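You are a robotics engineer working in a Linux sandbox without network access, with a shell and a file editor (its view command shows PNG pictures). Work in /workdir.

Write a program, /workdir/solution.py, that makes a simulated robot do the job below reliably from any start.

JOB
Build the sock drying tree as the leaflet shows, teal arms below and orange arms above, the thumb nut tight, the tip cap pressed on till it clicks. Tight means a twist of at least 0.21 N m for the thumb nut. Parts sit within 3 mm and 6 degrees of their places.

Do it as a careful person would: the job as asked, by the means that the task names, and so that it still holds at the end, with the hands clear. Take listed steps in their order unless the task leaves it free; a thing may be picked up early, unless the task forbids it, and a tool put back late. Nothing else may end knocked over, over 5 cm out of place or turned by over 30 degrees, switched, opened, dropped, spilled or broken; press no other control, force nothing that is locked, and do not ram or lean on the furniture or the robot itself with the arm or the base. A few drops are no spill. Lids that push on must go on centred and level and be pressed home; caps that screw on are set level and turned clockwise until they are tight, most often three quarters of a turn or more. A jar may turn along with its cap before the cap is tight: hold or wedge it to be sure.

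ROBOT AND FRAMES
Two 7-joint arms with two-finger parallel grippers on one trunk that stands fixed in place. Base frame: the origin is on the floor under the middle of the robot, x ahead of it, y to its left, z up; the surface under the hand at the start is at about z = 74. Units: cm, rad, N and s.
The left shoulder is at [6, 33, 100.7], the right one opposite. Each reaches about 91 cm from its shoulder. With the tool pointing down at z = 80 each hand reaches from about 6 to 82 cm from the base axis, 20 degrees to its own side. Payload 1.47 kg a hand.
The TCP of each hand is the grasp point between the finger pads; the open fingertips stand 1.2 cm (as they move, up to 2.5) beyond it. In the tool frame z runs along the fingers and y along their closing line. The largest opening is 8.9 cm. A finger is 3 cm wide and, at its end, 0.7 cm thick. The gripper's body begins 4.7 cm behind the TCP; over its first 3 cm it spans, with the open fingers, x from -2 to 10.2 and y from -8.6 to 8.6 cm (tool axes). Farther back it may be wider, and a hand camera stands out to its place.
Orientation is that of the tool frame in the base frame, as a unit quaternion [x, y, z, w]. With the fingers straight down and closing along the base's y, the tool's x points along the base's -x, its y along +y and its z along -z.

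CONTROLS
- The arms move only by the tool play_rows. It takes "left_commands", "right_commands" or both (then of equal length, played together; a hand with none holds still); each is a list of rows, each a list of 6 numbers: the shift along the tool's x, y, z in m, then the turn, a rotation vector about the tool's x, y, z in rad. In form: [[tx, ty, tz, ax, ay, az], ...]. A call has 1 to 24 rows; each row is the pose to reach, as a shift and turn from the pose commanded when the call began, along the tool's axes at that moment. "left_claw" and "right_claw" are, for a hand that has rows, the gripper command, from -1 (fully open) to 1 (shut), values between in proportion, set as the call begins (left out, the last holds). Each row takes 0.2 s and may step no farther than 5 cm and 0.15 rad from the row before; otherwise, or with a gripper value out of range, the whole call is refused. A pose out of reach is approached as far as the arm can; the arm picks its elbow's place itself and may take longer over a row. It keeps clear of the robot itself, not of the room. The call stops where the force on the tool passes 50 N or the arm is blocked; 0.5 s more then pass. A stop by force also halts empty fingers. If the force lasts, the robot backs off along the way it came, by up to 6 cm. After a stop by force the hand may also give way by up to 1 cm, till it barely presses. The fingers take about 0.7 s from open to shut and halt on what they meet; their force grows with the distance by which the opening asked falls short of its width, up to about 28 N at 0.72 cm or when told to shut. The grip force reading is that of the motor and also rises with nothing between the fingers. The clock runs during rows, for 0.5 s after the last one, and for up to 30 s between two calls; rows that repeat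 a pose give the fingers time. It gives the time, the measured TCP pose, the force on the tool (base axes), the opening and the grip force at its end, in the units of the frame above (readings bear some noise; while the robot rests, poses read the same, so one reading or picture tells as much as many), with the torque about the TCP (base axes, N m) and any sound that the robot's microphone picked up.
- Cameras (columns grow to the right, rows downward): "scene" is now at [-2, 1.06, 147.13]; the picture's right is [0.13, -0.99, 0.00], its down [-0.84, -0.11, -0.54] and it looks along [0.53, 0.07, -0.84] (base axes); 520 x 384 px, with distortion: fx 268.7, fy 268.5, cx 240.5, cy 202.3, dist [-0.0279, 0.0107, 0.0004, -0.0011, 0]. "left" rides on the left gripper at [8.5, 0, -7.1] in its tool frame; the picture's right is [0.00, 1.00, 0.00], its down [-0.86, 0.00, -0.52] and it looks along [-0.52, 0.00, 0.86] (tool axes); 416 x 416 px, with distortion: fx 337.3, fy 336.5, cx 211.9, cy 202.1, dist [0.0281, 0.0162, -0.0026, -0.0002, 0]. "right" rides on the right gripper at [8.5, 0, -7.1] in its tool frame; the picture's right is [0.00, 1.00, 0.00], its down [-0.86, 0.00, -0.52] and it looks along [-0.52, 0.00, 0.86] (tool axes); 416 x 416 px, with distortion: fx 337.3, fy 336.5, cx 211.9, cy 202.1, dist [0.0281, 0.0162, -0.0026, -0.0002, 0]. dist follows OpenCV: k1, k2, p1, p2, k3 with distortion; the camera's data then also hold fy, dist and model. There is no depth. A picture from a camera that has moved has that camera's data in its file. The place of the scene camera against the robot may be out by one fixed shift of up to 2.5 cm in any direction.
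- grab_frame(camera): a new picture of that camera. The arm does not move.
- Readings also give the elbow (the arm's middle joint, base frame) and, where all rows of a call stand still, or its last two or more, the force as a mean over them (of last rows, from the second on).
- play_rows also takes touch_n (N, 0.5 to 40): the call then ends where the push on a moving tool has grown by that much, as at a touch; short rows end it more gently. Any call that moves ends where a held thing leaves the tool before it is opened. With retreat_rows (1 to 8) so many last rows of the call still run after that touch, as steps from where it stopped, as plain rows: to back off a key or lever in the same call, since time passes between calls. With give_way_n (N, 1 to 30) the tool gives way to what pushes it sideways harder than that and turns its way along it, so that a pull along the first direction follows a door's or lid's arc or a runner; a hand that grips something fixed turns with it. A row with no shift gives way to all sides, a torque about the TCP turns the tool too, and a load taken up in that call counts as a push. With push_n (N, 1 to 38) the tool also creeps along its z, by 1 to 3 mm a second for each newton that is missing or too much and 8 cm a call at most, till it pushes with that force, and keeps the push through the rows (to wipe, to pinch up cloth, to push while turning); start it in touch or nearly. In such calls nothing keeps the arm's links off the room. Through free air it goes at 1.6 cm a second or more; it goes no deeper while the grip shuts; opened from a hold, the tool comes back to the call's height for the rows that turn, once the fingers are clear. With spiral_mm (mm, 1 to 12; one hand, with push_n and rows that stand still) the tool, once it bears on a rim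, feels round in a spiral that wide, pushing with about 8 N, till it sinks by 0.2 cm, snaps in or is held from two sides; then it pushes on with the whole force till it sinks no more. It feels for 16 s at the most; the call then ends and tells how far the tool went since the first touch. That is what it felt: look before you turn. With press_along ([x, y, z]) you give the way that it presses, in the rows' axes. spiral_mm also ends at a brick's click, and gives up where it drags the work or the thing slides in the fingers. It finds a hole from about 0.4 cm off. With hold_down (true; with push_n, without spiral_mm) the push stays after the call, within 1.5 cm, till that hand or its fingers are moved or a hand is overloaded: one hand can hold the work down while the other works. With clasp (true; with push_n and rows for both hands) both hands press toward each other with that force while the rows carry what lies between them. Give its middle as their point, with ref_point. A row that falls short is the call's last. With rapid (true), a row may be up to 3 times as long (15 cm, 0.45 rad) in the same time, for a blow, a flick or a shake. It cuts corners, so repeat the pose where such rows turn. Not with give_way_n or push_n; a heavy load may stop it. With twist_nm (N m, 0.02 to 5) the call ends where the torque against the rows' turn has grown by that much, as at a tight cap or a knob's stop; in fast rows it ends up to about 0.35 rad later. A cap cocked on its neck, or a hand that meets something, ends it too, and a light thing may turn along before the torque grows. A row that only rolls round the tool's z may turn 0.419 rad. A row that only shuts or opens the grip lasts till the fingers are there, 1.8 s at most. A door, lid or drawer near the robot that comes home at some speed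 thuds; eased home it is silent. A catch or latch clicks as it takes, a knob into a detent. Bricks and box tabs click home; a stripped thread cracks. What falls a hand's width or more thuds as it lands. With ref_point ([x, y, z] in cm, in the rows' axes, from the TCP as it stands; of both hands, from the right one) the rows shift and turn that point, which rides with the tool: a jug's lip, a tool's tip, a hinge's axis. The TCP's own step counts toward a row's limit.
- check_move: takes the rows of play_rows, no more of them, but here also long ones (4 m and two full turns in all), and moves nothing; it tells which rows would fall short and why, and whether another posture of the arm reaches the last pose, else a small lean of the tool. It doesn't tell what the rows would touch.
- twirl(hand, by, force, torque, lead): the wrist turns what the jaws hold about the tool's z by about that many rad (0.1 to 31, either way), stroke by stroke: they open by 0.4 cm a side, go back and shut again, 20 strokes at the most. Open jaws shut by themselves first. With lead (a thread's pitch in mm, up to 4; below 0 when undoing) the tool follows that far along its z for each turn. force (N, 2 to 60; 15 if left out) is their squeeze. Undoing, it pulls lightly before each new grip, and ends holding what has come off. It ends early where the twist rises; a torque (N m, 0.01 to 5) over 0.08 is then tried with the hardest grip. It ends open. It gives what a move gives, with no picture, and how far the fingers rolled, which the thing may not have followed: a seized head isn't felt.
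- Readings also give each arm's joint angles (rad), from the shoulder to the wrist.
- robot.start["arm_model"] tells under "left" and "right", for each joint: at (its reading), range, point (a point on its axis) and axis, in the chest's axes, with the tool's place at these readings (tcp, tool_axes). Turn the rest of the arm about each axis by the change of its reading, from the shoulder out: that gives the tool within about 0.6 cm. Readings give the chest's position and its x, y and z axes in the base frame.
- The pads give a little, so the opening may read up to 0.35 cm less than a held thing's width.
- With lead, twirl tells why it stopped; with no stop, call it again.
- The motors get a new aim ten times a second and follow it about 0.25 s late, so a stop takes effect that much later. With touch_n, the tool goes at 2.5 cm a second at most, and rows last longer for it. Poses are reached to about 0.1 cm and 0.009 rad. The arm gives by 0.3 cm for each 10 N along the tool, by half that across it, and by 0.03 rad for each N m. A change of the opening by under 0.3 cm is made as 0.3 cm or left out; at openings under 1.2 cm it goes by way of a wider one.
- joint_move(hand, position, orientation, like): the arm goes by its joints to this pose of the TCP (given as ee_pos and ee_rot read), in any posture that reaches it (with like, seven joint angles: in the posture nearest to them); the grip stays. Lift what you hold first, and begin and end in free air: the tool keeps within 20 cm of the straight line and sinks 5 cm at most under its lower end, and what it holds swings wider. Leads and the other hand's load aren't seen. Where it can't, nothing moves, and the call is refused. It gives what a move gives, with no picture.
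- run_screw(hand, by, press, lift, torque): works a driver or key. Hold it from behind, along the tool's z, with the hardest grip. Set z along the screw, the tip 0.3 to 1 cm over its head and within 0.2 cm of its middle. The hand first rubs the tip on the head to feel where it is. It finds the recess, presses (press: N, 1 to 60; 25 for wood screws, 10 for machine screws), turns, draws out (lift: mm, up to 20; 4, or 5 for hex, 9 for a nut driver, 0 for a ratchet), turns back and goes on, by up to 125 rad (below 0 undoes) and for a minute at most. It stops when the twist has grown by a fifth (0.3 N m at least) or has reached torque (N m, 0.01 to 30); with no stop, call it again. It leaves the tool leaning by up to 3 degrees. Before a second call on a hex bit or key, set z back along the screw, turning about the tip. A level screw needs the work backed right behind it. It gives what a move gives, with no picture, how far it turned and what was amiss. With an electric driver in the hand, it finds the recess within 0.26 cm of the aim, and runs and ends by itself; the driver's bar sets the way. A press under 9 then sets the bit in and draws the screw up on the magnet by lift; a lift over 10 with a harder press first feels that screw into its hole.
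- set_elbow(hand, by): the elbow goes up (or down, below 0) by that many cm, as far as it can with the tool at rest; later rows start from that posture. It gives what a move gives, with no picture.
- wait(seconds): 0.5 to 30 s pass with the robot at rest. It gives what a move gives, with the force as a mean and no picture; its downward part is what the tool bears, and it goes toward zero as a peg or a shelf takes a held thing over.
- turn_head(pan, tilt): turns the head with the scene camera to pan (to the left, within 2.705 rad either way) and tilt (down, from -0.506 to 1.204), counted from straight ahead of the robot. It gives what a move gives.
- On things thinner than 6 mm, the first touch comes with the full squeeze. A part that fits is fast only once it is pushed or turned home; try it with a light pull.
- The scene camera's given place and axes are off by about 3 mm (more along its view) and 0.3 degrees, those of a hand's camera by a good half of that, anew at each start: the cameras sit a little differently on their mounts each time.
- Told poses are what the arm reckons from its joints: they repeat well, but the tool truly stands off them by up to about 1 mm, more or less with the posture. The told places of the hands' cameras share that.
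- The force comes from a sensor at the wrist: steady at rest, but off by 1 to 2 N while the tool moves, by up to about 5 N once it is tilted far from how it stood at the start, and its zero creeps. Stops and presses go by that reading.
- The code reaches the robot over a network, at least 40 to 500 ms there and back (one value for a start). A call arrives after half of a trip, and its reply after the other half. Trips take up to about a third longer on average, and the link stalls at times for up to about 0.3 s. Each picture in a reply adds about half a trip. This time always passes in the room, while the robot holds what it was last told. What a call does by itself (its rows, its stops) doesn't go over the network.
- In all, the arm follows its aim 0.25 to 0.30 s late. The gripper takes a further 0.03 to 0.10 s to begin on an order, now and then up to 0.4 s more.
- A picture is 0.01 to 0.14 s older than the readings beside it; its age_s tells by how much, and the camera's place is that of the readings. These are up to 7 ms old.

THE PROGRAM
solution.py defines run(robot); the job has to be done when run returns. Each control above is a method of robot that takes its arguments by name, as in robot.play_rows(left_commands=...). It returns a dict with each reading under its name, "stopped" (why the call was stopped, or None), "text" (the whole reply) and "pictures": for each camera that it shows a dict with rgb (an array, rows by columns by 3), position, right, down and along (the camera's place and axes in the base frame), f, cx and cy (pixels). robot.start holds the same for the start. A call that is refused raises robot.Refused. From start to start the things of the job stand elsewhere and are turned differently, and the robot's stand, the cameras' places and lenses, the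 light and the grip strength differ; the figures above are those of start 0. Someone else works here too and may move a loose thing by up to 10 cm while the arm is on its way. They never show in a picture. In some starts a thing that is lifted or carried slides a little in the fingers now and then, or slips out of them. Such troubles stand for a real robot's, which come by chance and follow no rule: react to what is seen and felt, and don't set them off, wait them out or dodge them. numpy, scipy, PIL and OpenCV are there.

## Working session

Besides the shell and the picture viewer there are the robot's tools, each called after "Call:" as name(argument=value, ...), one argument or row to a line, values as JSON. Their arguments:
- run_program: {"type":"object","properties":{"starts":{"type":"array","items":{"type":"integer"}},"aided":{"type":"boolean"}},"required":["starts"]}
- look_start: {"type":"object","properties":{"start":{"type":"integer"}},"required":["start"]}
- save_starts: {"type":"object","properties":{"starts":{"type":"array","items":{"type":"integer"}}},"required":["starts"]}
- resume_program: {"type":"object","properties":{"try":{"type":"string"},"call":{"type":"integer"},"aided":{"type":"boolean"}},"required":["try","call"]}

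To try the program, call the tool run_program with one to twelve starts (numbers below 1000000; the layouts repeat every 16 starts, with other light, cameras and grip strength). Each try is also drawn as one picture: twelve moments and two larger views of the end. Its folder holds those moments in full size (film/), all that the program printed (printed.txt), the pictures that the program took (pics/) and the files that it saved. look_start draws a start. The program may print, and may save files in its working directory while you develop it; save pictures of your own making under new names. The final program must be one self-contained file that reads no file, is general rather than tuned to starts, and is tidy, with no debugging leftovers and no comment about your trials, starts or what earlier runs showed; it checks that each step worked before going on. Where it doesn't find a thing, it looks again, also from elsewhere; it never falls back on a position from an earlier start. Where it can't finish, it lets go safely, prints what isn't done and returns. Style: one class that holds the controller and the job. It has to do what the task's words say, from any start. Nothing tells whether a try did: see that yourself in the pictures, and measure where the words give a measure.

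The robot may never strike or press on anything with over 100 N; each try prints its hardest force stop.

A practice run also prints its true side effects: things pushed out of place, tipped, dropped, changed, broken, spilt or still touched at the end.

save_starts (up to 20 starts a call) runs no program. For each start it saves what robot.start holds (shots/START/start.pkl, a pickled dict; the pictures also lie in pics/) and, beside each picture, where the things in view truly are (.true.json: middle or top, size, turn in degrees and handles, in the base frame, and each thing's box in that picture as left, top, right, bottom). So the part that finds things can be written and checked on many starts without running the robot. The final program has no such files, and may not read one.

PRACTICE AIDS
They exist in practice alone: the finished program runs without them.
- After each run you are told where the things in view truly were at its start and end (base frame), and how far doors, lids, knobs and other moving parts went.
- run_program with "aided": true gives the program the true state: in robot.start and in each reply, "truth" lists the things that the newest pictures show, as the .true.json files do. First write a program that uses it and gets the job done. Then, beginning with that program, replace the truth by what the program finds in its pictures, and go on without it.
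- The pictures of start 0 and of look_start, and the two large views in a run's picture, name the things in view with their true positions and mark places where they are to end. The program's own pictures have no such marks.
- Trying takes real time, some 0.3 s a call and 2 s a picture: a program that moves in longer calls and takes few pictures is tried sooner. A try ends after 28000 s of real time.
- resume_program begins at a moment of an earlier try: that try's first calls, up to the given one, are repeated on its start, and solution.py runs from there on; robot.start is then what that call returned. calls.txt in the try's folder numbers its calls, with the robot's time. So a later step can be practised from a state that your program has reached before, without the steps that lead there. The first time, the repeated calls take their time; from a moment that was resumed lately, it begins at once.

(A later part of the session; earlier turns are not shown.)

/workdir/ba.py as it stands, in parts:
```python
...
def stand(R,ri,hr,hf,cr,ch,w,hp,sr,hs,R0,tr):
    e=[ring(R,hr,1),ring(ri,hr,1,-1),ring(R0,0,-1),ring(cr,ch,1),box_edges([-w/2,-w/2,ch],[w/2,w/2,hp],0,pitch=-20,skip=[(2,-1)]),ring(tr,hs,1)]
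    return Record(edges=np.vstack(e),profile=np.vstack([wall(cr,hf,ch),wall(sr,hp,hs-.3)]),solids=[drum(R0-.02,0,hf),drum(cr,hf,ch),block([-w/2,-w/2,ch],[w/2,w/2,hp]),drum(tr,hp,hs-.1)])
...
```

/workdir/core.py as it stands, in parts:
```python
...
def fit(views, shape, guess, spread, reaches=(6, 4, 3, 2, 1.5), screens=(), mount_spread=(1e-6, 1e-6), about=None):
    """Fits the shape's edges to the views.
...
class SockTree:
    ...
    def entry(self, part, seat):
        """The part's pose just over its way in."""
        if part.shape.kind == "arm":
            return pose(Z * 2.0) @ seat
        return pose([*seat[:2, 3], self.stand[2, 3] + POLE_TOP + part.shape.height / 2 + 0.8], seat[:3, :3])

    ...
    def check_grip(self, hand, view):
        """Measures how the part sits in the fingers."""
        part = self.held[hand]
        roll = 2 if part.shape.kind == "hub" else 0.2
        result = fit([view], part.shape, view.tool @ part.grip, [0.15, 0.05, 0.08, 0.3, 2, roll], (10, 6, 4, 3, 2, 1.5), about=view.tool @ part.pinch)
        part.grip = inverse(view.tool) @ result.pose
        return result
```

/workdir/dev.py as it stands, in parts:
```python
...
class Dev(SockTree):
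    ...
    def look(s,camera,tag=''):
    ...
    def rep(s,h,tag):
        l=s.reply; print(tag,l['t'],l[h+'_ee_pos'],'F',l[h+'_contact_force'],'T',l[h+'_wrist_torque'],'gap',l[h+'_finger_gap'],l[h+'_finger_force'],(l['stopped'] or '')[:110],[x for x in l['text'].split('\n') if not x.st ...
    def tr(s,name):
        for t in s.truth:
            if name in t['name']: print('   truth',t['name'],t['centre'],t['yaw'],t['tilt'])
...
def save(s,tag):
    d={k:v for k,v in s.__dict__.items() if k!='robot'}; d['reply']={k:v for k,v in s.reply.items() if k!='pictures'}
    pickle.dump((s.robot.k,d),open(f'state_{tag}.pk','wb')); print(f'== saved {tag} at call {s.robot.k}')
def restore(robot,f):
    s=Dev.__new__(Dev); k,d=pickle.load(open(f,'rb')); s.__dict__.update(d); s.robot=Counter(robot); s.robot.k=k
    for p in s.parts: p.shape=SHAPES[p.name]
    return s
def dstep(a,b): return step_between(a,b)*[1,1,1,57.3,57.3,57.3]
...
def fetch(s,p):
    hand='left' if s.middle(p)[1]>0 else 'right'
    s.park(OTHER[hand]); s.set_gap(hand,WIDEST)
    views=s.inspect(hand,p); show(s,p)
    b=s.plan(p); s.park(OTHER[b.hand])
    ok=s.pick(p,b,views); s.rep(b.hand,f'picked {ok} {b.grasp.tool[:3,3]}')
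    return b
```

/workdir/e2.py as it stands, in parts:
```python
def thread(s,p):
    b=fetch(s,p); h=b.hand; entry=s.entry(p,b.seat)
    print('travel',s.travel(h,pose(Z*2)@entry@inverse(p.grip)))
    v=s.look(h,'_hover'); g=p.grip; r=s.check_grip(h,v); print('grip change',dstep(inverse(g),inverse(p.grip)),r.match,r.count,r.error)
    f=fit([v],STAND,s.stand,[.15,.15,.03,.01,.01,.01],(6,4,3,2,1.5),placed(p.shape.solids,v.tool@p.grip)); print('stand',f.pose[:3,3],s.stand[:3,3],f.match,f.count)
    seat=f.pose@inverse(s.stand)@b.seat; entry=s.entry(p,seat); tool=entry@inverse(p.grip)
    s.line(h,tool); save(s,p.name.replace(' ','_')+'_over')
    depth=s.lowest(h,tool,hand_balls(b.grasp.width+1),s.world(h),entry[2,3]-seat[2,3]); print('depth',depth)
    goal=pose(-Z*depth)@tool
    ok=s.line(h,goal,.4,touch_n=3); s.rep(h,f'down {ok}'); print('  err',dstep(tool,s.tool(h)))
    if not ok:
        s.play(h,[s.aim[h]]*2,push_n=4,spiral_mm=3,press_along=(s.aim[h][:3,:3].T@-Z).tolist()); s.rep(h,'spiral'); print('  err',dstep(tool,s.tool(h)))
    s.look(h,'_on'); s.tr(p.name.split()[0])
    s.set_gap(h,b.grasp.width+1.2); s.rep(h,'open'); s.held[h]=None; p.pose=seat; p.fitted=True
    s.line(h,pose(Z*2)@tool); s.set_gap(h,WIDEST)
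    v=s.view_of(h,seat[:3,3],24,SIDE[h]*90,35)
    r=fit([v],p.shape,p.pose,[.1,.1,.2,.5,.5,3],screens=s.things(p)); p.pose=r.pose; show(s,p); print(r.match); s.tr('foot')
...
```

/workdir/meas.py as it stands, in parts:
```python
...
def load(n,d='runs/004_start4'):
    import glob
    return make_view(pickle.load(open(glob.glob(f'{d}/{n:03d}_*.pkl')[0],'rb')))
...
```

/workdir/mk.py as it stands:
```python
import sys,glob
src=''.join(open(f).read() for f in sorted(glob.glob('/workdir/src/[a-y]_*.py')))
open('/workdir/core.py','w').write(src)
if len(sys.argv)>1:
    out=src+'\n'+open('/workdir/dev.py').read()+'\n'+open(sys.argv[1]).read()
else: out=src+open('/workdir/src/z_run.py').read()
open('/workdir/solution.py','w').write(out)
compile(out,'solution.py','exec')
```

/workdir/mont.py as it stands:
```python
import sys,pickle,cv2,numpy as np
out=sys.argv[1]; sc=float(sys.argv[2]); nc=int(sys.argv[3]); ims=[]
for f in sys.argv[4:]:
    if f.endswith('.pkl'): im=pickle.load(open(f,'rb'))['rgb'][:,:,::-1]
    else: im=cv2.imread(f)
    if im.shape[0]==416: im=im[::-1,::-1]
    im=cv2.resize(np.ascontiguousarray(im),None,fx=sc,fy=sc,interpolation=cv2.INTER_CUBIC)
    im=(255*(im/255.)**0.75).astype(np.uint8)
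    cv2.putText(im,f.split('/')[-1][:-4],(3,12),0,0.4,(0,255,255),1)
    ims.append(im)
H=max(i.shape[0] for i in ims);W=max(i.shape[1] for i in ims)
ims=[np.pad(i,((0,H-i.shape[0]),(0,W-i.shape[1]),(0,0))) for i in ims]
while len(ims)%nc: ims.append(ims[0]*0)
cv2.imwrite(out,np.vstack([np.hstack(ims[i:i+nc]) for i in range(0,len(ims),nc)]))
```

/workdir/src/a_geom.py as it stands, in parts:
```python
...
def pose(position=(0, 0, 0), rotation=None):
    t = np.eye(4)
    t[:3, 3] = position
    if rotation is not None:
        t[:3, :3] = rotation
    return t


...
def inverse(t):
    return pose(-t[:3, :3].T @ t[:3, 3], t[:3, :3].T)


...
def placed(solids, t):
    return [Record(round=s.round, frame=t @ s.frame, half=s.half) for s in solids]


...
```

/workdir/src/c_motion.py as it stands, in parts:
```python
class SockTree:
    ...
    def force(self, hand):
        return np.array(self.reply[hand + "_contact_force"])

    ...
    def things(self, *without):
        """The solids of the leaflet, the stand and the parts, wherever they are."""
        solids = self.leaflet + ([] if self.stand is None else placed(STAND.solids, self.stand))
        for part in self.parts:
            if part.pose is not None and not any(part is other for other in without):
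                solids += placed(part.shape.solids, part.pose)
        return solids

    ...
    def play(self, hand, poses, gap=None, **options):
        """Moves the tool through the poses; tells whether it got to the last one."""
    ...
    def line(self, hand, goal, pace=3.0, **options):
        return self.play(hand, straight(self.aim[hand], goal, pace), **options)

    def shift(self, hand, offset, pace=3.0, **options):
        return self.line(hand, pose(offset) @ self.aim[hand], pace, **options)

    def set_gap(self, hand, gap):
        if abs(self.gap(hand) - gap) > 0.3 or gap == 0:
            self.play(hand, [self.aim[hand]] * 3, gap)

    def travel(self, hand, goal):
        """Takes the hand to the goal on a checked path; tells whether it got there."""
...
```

```bash
cd /workdir && cat >> dev.py <<'EOF'
def hubfit(s,v,hub,screens=()):
    return fit([v],hub.shape,hub.pose,[.15,.15,.01,.1,.1,3],(6,4,3,2,1.5),[*s.things(hub),*screens])
EOF
cat > e3.py <<'EOF'
def run(robot):
    s=restore(robot,'/workdir/runs/013_start20/state_hub.pk'); hub=s.parts[1]
    hub.pose=s.stand@pose(Z*11.25,hub.pose[:3,:3])
    p=s.parts[2]; b=fetch(s,p); h=b.hand; entry=s.entry(p,b.seat)
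    print(b.grasp.tool,b.seat)
    v=s.look(h,'_lift'); g=p.grip; r=s.check_grip(h,v); print('grip change',dstep(inverse(g),inverse(p.grip)),r.match,r.count,r.error); s.tr('teal clip')
    hover=pose(Z*2)@entry@inverse(p.grip)
    side=hover@pose([-2,6,-1])
    print('travel',s.travel(h,side))
    v=s.look(h,'_side'); f=hubfit(s,v,hub,placed(p.shape.solids,v.tool@p.grip)); print('hub',dstep(hub.pose,f.pose),f.match,f.count,f.error)
    seat=f.pose@inverse(hub.pose)@b.seat
    s.line(h,hover)
    v=s.look(h,'_hover'); g=p.grip; r=s.check_grip(h,v); print('grip change',dstep(inverse(g),inverse(p.grip)),r.match,r.count,r.error)
    f=hubfit(s,v,hub,placed(p.shape.solids,v.tool@p.grip)); print('hub',dstep(hub.pose,f.pose),f.match,f.count,f.error)
    tool=pose(Z*1.8)@seat@inverse(p.grip); s.line(h,tool); s.seat=seat; s.b=b; save(s,'arm_over')
    print('err',dstep(tool,s.tool(h)))
    ok=s.line(h,pose(-Z*1.8)@tool,.3,touch_n=2); s.rep(h,f'down {ok}'); print('  err',dstep(tool,s.tool(h)))
    s.look(h,'_on'); s.tr('teal')
    s.set_gap(h,2.5); s.line(h,pose(Z*3)@tool); s.look(h,'_off'); s.tr('teal')
EOF
python3 mk.py e3.py
```

```text
(no output)
```

Call:
resume_program(
  try="013_start20",
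  call=96,
  aided=true,
)

```text
start 20: the program ran to its end; ended at 217 s after 23 calls; force stops 0; side effects: none; picture: runs/014_start20/film.png
truly, at the start (base frame, cm): long spacer middle [66.2, -7.1, 77.7], turned -31.0 degrees; teal hub middle [47.1, 37.5, 75.9], turned -82.0 degrees; teal clip arm middle [37.3, 23.3, 77.5], turned 90.0 degrees; teal clip arm middle [41.8, 23.3, 77.5], turned 90.0 degrees; teal clip arm middle [46.3, 23.3, 77.5], turned 90.0 degrees; teal clip arm middle [50.8, 23.3, 77.5], turned 90.0 degrees; lock disc middle [59.3, 22.7, 76.3], turned -90.0 degrees; short spacer middle [66.9, 0.4, 76.5], turned -127.0 degrees; orange hub middle [55.8, -36.2, 76.0], turned -149.0 degrees; orange clip arm middle [37.3, -25.3, 77.5], turned -90.0 degrees; orange clip arm middle [41.8, -25.3, 77.5], turned -90.0 degrees; orange clip arm middle [46.3, -25.3, 77.5], turned -90.0 degrees; orange clip arm middle [50.8, -25.3, 77.5], turned -90.0 degrees; lock disc middle [59.3, -26.3, 76.3], turned -90.0 degrees; thumb nut middle [35.2, -3.5, 75.9], turned -6.0 degrees; yellow tip cap middle [35.0, 5.0, 76.2], turned 171.0 degrees
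truly, at the end (base frame, cm): long spacer middle [49.9, -1.8, 81.9], turned 119.0 degrees; teal hub middle [49.8, -1.8, 86.6], turned -180.0 degrees; teal clip arm middle [37.3, 23.3, 77.5], turned 90.0 degrees; teal clip arm middle [57.8, -1.8, 85.9], turned 0.0 degrees; teal clip arm middle [46.3, 23.3, 77.5], turned 90.0 degrees; teal clip arm middle [50.8, 23.3, 77.5], turned 90.0 degrees; lock disc middle [59.3, 22.7, 76.3], turned -90.0 degrees; short spacer middle [66.9, 0.4, 76.5], turned -127.0 degrees; orange hub middle [55.8, -36.2, 76.0], turned -149.0 degrees; orange clip arm middle [37.3, -25.3, 77.5], turned -90.0 degrees; orange clip arm middle [41.8, -25.3, 77.5], turned -90.0 degrees; orange clip arm middle [46.3, -25.3, 77.5], turned -90.0 degrees; orange clip arm middle [50.8, -25.3, 77.5], turned -90.0 degrees; lock disc middle [59.3, -26.3, 76.3], turned -90.0 degrees; thumb nut middle [35.2, -3.5, 75.9], turned -6.0 degrees; yellow tip cap middle [35.0, 5.0, 76.2], turned 171.0 degrees
    teal arm [41.85 23.31 77.44] yaw 90.0 tilt 1.8 | truth ([41.8, 23.3, 77.5], 90.0, 0)
picked True [4.5  0.   1.92] 200.8 [41.77, 21.69, 84.67] F [-0.7, -0.1, -0.1] T [0.02, -0.1, 0.01] gap 0.99 28.1  []
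[[ 1.   -0.    0.    4.5 ]
 [-0.   -1.    0.    0.  ]
 [ 0.    0.   -1.    1.92]
 [ 0.    0.    0.    1.  ]] [[ 1.    0.    0.   51.81]
 [-0.    1.   -0.   -1.79]
 [-0.    0.    1.   87.24]
 [ 0.    0.    0.    1.  ]]
grip change [ 0.11  0.   -0.07  0.   -0.14 -0.16] 0.9538461538461539 65 [0.03 0.02 0.03 0.01 0.   0.  ]
   truth teal clip arm [37.3, 23.3, 77.5] 90.0 0
   truth teal clip arm [41.8, 23.3, 82.0] 90.0 1
   truth teal clip arm [46.3, 23.3, 77.5] 90.0 0
   truth teal clip arm [50.8, 23.3, 77.5] 90.0 0
travel True
hub [ 0.03 -0.04 -0.01  0.02 -0.04 -0.11] 0.9035087719298246 114 [0.03 0.03 0.01 0.   0.   0.  ]
grip change [-0.07 -0.01 -0.13  0.02  2.17  0.1 ] 0.9846153846153847 65 [0.03 0.02 0.03 0.01 0.01 0.  ]
hub [ 0.  0.  0. -0. -0.  0.] 0.0 0 [0.15 0.15 0.01 0.   0.   0.05]
== saved arm_over at call 114
err [-0.02 -0.04 -0.01 -0.17  0.02  0.07]
down True 213.6 [56.27, -1.8, 89.35] F [-0.5, 0.1, 0.1] T [-0.02, -0.06, 0.01] gap 0.99 27.8  []
  err [-0.1  -0.03  1.8  -0.06 -0.1   0.07]
   truth teal hub [49.8, -1.8, 86.5] 180.0 0
   truth teal clip arm [37.3, 23.3, 77.5] 90.0 0
   truth teal clip arm [57.9, -1.8, 86.6] 0.0 0
   truth teal clip arm [46.3, 23.3, 77.5] 90.0 0
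   truth teal clip arm [50.8, 23.3, 77.5] 90.0 0
   truth teal hub [49.8, -1.8, 86.6] -180.0 3
   truth teal clip arm [37.3, 23.3, 77.5] 90.0 0
   truth teal clip arm [57.8, -1.8, 85.9] 0.0 6
   truth teal clip arm [46.3, 23.3, 77.5] 90.0 0
   truth teal clip arm [50.8, 23.3, 77.5] 90.0 0
```

```bash
cd /workdir && ls runs/014_start20/*.pkl && python3 mont.py v/a.png 1 4 runs/014_start20/*_lift.pkl runs/014_start20/*_side.pkl runs/014_start20/*_hover.pkl runs/014_start20/*_off.pkl
```

```text
runs/014_start20/033_left.pkl
runs/014_start20/034_left.pkl
runs/014_start20/035_left.pkl
runs/014_start20/036_left_lift.pkl
runs/014_start20/037_left_side.pkl
runs/014_start20/038_left_hover.pkl
runs/014_start20/039_left_on.pkl
runs/014_start20/040_left_off.pkl
```

View /workdir/v/a.png

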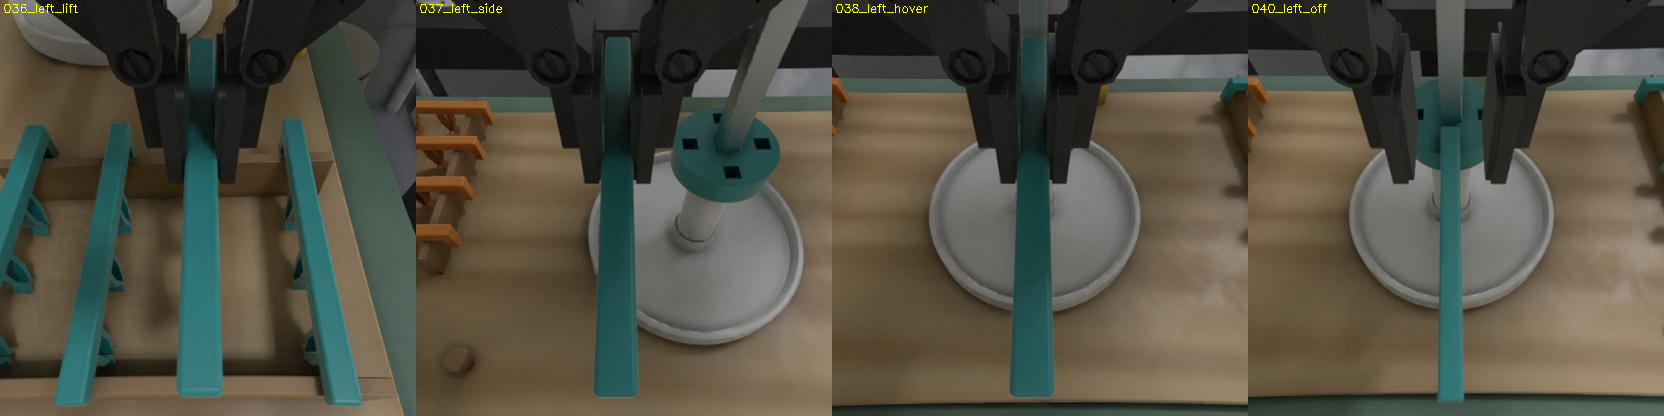

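```bash
cd /workdir && cat > e3.py <<'EOF'
def run(robot):
    s=restore(robot,'/workdir/runs/014_start20/state_arm_over.pk'); p=s.parts[2]; h='left'
    t0=s.aim[h]
    for dx,dy in [(0,0),(.1,0),(.2,0),(-.1,0),(-.2,0),(0,.1),(0,.2),(0,-.1),(0,-.2),(.1,.1),(-.1,-.1),(0,0)]:
        t=pose([dx,dy,0])@t0
        s.line(h,t); f0=s.force(h)
        ok=s.line(h,pose(-Z*1.0)@t,.1,touch_n=1.5)
        l=s.reply; print((dx,dy),ok,s.tool(h)[:3,3]-t0[:3,3],s.force(h)-f0,l[h+'_wrist_torque'],(l['stopped'] or '')[:60])
        s.line(h,t)
    s.look(h,'_on'); s.tr('teal')
    s.line(h,pose([.2,.2,0])@t0); s.line(h,pose([.2,.2,-1])@t0,.1,touch_n=1.5)
    s.play(h,[s.aim[h]]*2,push_n=2,spiral_mm=4); s.rep(h,'spiral'); print(s.tool(h)[:3,3]-t0[:3,3])
    s.look(h,'_on'); s.tr('teal')
EOF
python3 mk.py e3.py
```

```text
(no output)
```

Call:
resume_program(
  try="014_start20",
  call=114,
  aided=true,
)

```text
start 20: the program ran to its end; ended at 275 s after 41 calls; force stops 0; side effects: tree arm low1 is still touched; picture: runs/015_start20/film.png
truly, at the start (base frame, cm): long spacer middle [66.2, -7.1, 77.7], turned -31.0 degrees; teal hub middle [47.1, 37.5, 75.9], turned -82.0 degrees; teal clip arm middle [37.3, 23.3, 77.5], turned 90.0 degrees; teal clip arm middle [41.8, 23.3, 77.5], turned 90.0 degrees; teal clip arm middle [46.3, 23.3, 77.5], turned 90.0 degrees; teal clip arm middle [50.8, 23.3, 77.5], turned 90.0 degrees; lock disc middle [59.3, 22.7, 76.3], turned -90.0 degrees; short spacer middle [66.9, 0.4, 76.5], turned -127.0 degrees; orange hub middle [55.8, -36.2, 76.0], turned -149.0 degrees; orange clip arm middle [37.3, -25.3, 77.5], turned -90.0 degrees; orange clip arm middle [41.8, -25.3, 77.5], turned -90.0 degrees; orange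 clip arm middle [46.3, -25.3, 77.5], turned -90.0 degrees; orange clip arm middle [50.8, -25.3, 77.5], turned -90.0 degrees; lock disc middle [59.3, -26.3, 76.3], turned -90.0 degrees; thumb nut middle [35.2, -3.5, 75.9], turned -6.0 degrees; yellow tip cap middle [35.0, 5.0, 76.2], turned 171.0 degrees
truly, at the end (base frame, cm): long spacer middle [49.9, -1.8, 81.9], turned 119.0 degrees; teal hub middle [49.8, -1.7, 86.5], turned 180.0 degrees; teal clip arm middle [37.3, 23.3, 77.5], turned 90.0 degrees; teal clip arm middle [57.9, -1.8, 86.5], turned 0.0 degrees; teal clip arm middle [46.3, 23.3, 77.5], turned 90.0 degrees; teal clip arm middle [50.8, 23.3, 77.5], turned 90.0 degrees; lock disc middle [59.3, 22.7, 76.3], turned -90.0 degrees; short spacer middle [66.9, 0.4, 76.5], turned -127.0 degrees; orange hub middle [55.8, -36.2, 76.0], turned -149.0 degrees; orange clip arm middle [37.3, -25.3, 77.5], turned -90.0 degrees; orange clip arm middle [41.8, -25.3, 77.5], turned -90.0 degrees; orange clip arm middle [46.3, -25.3, 77.5], turned -90.0 degrees; orange clip arm middle [50.8, -25.3, 77.5], turned -90.0 degrees; lock disc middle [59.3, -26.3, 76.3], turned -90.0 degrees; thumb nut middle [35.2, -3.5, 75.9], turned -6.0 degrees; yellow tip cap middle [35.0, 5.0, 76.2], turned 171.0 degrees
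(0, 0) False [-0.05  0.01 -0.85] [-0.4  0.1 -0.5] [-0.05, -0.04, 0.01] stopped in row 11 (left hand): the force on the tool changed
(0.1, 0) False [ 0.15  0.02 -0.54] [0.  0.2 0.6] [-0.07, -0.04, 0.02] stopped in row 8 (left hand): the force on the tool changed 
(0.2, 0) False [ 0.27 -0.   -0.57] [ 0.  -0.4  0.4] [0.01, -0.05, 0.01] stopped in row 9 (left hand): the force on the tool changed 
(-0.1, 0) True [-0.16  0.01 -1.03] [-0.5 -0.3  0.2] [-0.04, -0.15, 0.01] 
(-0.2, 0) False [-0.2   0.04 -0.73] [ 0.5 -0.4 -0.2] [-0.03, -0.12, 0.0] stopped in row 10 (left hand): the force on the tool changed
(0, 0.1) True [-0.08  0.05 -0.97] [-0.1  0.1  0.2] [-0.07, -0.03, 0.01] 
(0, 0.2) True [-0.11  0.11 -0.93] [-0.3  0.1  0.2] [-0.13, -0.04, 0.02] 
(0, -0.1) False [-0.05 -0.15 -0.51] [ 0.  -0.6  0.8] [-0.02, -0.03, 0.01] stopped in row 9 (left hand): the force on the tool changed 
(0, -0.2) False [-0.03 -0.18 -0.5 ] [0.4 0.2 0. ] [-0.08, 0.03, 0.0] stopped in row 7 (left hand): the force on the tool changed 
(0.1, 0.1) False [ 0.13  0.11 -0.52] [0.1 0.1 0.6] [-0.12, -0.07, 0.02] stopped in row 9 (left hand): the force on the tool changed 
(-0.1, -0.1) False [-0.09 -0.17 -0.49] [0.2 0.1 0.6] [-0.09, -0.05, 0.0] stopped in row 8 (left hand): the force on the tool changed 
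(0, 0) False [-0.01  0.04 -0.54] [-0.1  0.4  1. ] [-0.09, -0.06, 0.0] stopped in row 8 (left hand): the force on the tool changed 
   truth teal hub [49.8, -1.8, 86.5] -177.0 0
   truth teal clip arm [37.3, 23.3, 77.5] 90.0 0
   truth teal clip arm [58.0, -1.8, 88.6] 0.0 2
   truth teal clip arm [46.3, 23.3, 77.5] 90.0 0
   truth teal clip arm [50.8, 23.3, 77.5] 90.0 0
spiral 275.0 [56.29, -1.77, 89.13] F [0.0, 0.8, 0.9] T [-0.13, 0.01, 0.01] gap 0.99 27.5 stopped in row 2 (left hand): it sank and bears again, or is held from two sides; the commanded pose is now th ['the left tool went since the first touch: [-0.21, -0.13, -1.49]']
[-0.02  0.07 -2.03]
   truth teal hub [49.8, -1.7, 86.5] 180.0 0
   truth teal clip arm [37.3, 23.3, 77.5] 90.0 0
   truth teal clip arm [57.9, -1.8, 86.5] 0.0 1
   truth teal clip arm [46.3, 23.3, 77.5] 90.0 0
   truth teal clip arm [50.8, 23.3, 77.5] 90.0 0
```

```bash
cd /workdir && tail -5 runs/015_start20/calls.txt; cat > e3.py <<'EOF'
def run(robot):
    s=restore(robot,'/workdir/runs/014_start20/state_arm_over.pk'); p=s.parts[2]; h='left'; s.SAVE=False
    t0=s.aim[h]
    for dx,dy,push in [(.2,0,2),(-.2,0,2),(0,.25,2),(0,-.25,2),(.25,-.25,2),(-.25,.25,4),(.15,.15,4),(0,0,4)]:
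        t=pose([dx,dy,0])@t0
        s.line(h,t); f0=s.force(h)
        ok=s.line(h,pose(-Z*1.5)@t,.15,touch_n=3); a=s.tool(h)[:3,3]-t0[:3,3]; T=s.reply['t']
        s.play(h,[s.aim[h]]*2,push_n=push,spiral_mm=4); l=s.reply
        s.look(h); tr=[(x['centre'],x['yaw'],x['tilt']) for x in s.truth if 'teal' in x['name'] and x['centre'][2]>80]
        print((dx,dy,push),ok,a,s.tool(h)[:3,3]-t0[:3,3],s.force(h)-f0,round(l['t']-T,1),(l['stopped'] or '')[30:80],tr)
        s.shift(h,Z*(t0[2,3]-s.aim[h][2,3]),.5)
EOF
python3 mk.py e3.py
```

```text
151 264.7 s grab_frame
152 265.7 s play_rows
153 268.0 s play_rows
154 275.0 s play_rows
155 275.2 s grab_frame
```

Call:
resume_program(
  try="014_start20",
  call=114,
  aided=true,
)

```text
start 20: the program ran to its end; ended at 328 s after 40 calls; force stops 0; side effects: tree arm low1 is still touched; picture: runs/016_start20/film.png
truly, at the start (base frame, cm): long spacer middle [66.2, -7.1, 77.7], turned -31.0 degrees; teal hub middle [47.1, 37.5, 75.9], turned -82.0 degrees; teal clip arm middle [37.3, 23.3, 77.5], turned 90.0 degrees; teal clip arm middle [41.8, 23.3, 77.5], turned 90.0 degrees; teal clip arm middle [46.3, 23.3, 77.5], turned 90.0 degrees; teal clip arm middle [50.8, 23.3, 77.5], turned 90.0 degrees; lock disc middle [59.3, 22.7, 76.3], turned -90.0 degrees; short spacer middle [66.9, 0.4, 76.5], turned -127.0 degrees; orange hub middle [55.8, -36.2, 76.0], turned -149.0 degrees; orange clip arm middle [37.3, -25.3, 77.5], turned -90.0 degrees; orange clip arm middle [41.8, -25.3, 77.5], turned -90.0 degrees; orange clip arm middle [46.3, -25.3, 77.5], turned -90.0 degrees; orange clip arm middle [50.8, -25.3, 77.5], turned -90.0 degrees; lock disc middle [59.3, -26.3, 76.3],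 turned -90.0 degrees; thumb nut middle [35.2, -3.5, 75.9], turned -6.0 degrees; yellow tip cap middle [35.0, 5.0, 76.2], turned 171.0 degrees
truly, at the end (base frame, cm): long spacer middle [49.9, -1.8, 81.9], turned 119.0 degrees; teal hub middle [49.8, -1.8, 86.5], turned 178.0 degrees; teal clip arm middle [37.3, 23.3, 77.5], turned 90.0 degrees; teal clip arm middle [57.7, -2.2, 88.2], turned -1.0 degrees; teal clip arm middle [46.3, 23.3, 77.5], turned 90.0 degrees; teal clip arm middle [50.8, 23.3, 77.5], turned 90.0 degrees; lock disc middle [59.3, 22.7, 76.3], turned -90.0 degrees; short spacer middle [66.9, 0.4, 76.5], turned -127.0 degrees; orange hub middle [55.8, -36.2, 76.0], turned -149.0 degrees; orange clip arm middle [37.3, -25.3, 77.5], turned -90.0 degrees; orange clip arm middle [41.8, -25.3, 77.5], turned -90.0 degrees; orange clip arm middle [46.3, -25.3, 77.5], turned -90.0 degrees; orange clip arm middle [50.8, -25.3, 77.5], turned -90.0 degrees; lock disc middle [59.3, -26.3, 76.3], turned -90.0 degrees; thumb nut middle [35.2, -3.5, 75.9], turned -6.0 degrees; yellow tip cap middle [35.0, 5.0, 76.2], turned 171.0 degrees
(0.2, 0, 2) False [ 0.22  0.02 -0.59] [-0.03 -0.02 -1.98] [0.3 0.4 1. ] 6.6 it sank and bears again, or is held from two sides [([49.8, -1.8, 86.5], 180.0, 0), ([57.9, -1.8, 86.6], 0.0, 1)]
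(-0.2, 0, 2) True [-0.19  0.04 -1.51] [ 0.08  0.07 -2.11] [-0.3  0.2  0.6] 13.7 it sank and bears again, or is held from two sides [([49.8, -1.8, 86.5], -180.0, 0), ([57.9, -1.8, 86.4], 0.0, 1)]
(0, 0.25, 2) False [-0.01  0.28 -0.52] [-0.03  0.12 -1.96] [0.4 0.2 1.3] 7.7 it sank and bears again, or is held from two sides [([49.8, -1.7, 86.5], -180.0, 0), ([57.9, -1.7, 86.6], 0.0, 1)]
(0, -0.25, 2) False [ 0.04 -0.25 -0.54] [-0.01  0.03 -1.98] [ 0.5 -0.3  0.9] 8.7 it sank and bears again, or is held from two sides [([49.8, -1.8, 86.5], 180.0, 0), ([57.9, -1.9, 86.6], -1.0, 1)]
(0.25, -0.25, 2) False [ 0.25 -0.23 -0.56] [-0.11 -0.31 -1.91] [ 0.4 -0.8  1.1] 10.6 it sank and bears again, or is held from two sides [([49.8, -1.8, 86.5], 178.0, 0), ([57.8, -2.3, 86.6], -3.0, 2)]
(-0.25, 0.25, 4) False [-0.22  0.21 -0.56] [-0.06  0.12 -2.01] [-0.1 -0.1  1.7] 5.0 it sank and bears again, or is held from two sides [([49.8, -1.8, 86.5], 180.0, 1), ([57.9, -1.7, 86.6], 0.0, 1)]
(0.15, 0.15, 4) False [ 0.18  0.14 -0.61] [-0.05 -0.02 -2.03] [0.  0.2 1.2] 5.3 it sank and bears again, or is held from two sides [([49.8, -1.8, 86.5], -180.0, 0), ([57.9, -1.8, 86.5], 0.0, 1)]
(0, 0, 4) False [-0.06  0.01 -1.4 ] [-0.07 -0.14 -2.11] [0.1 3.3 6.3] 18.1  [([49.8, -1.8, 86.5], 179.0, 1), ([57.8, -2.0, 86.4], -2.0, 0)]
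```

```bash
cd /workdir && python3 - <<'EOF'
import json
for n in (3,7,8,12):
    T=json.load(open(f'shots/{n}/pics/000_scene.true.json'))['things']
    foot=[t for t in T if 'disc' in t['name']]
    fx=foot[0]['centre'][0]-9.45; fy=(foot[0]['centre'][1]+foot[1]['centre'][1])/2
    print(n,round(fx,2),round(fy,2))
    for t in T:
        if 'arm' in t['name'] and (abs(abs(t['yaw'])-90)>2 or t['tilt']>2): print('   ',t['name'],[round(t['centre'][0]-fx,1),round(t['centre'][1]-fy,1),t['centre'][2]],t['size'],t['yaw'],t['tilt'])
print({t['name']:t['size'] for t in T})
EOF
ls v/parts*
```

```text
3 44.85 8.2
    teal clip arm [6.7, 39.8, 76.6] [12.9, 1.0, 3.5] 107.0 11
    orange clip arm [-9.9, -34.4, 76.9] [9.9, 1.0, 3.5] 41.0 0
    orange clip arm [-10.7, -26.8, 76.9] [9.9, 1.0, 3.5] -177.0 0
    orange clip arm [2.2, -30.5, 76.9] [9.9, 1.0, 3.5] 0.0 0
7 44.85 8.2
    teal clip arm [17.3, 35.8, 75.1] [12.9, 1.0, 3.5] 48.0 86
    orange clip arm [-8.1, -25.5, 77.5] [9.9, 1.0, 3.5] 70.0 0
    orange clip arm [-0.4, -37.0, 76.9] [9.9, 1.0, 3.5] 74.0 0
    orange clip arm [16.1, -21.7, 75.7] [9.9, 1.0, 3.5] -101.0 0
    orange clip arm [12.6, -34.1, 76.9] [9.9, 1.0, 3.5] 180.0 0
8 39.85 3.2
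    teal clip arm [16.0, 27.0, 75.7] [12.9, 1.0, 3.5] -102.0 0
    teal clip arm [-2.3, 43.9, 74.5] [12.9, 1.0, 3.5] -169.0 88
    teal clip arm [13.8, 41.8, 75.7] [12.9, 1.0, 3.5] -162.0 0
    orange clip arm [-1.1, -36.5, 76.9] [9.9, 1.0, 3.5] 157.0 0
    orange clip arm [-4.6, -25.0, 77.5] [9.9, 1.0, 3.5] 77.0 0
12 44.85 8.2
    teal clip arm [-13.5, 30.1, 77.5] [12.9, 1.0, 3.5] -87.0 7
    teal clip arm [1.2, 35.1, 76.9] [12.9, 1.0, 3.5] -164.0 0
    orange clip arm [-8.2, -36.6, 76.9] [9.9, 1.0, 3.5] 107.0 0
    orange clip arm [-13.1, -30.9, 77.3] [9.9, 1.0, 3.5] -91.0 6
    orange clip arm [3.2, -26.6, 75.7] [9.9, 1.0, 3.5] -90.0 88
    orange clip arm [17.1, -33.8, 75.7] [9.9, 1.0, 3.5] -41.0 0
{'long spacer': [2.8, 2.8, 7.5], 'teal hub': [5.8, 5.8, 1.6], 'teal clip arm': [12.9, 1.0, 3.5], 'lock disc': [5.6, 5.6, 0.6], 'short spacer': [2.8, 2.8, 5.0], 'orange hub': [5.6, 5.6, 1.6], 'orange clip arm': [9.9, 1.0, 3.5], 'thumb nut': [3.0, 3.0, 1.4], 'yellow tip cap': [2.0, 2.0, 2.1]}
v/parts16.pk
v/parts17.pk
v/parts18.pk
v/parts19.pk
v/parts20.pk
v/parts21.pk
v/parts22.pk
v/parts23.pk
v/parts24.pk
v/parts25.pk
v/parts26.pk
v/parts27.pk
v/parts28.pk
v/parts29.pk
v/parts30.pk
v/parts31.pk
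```

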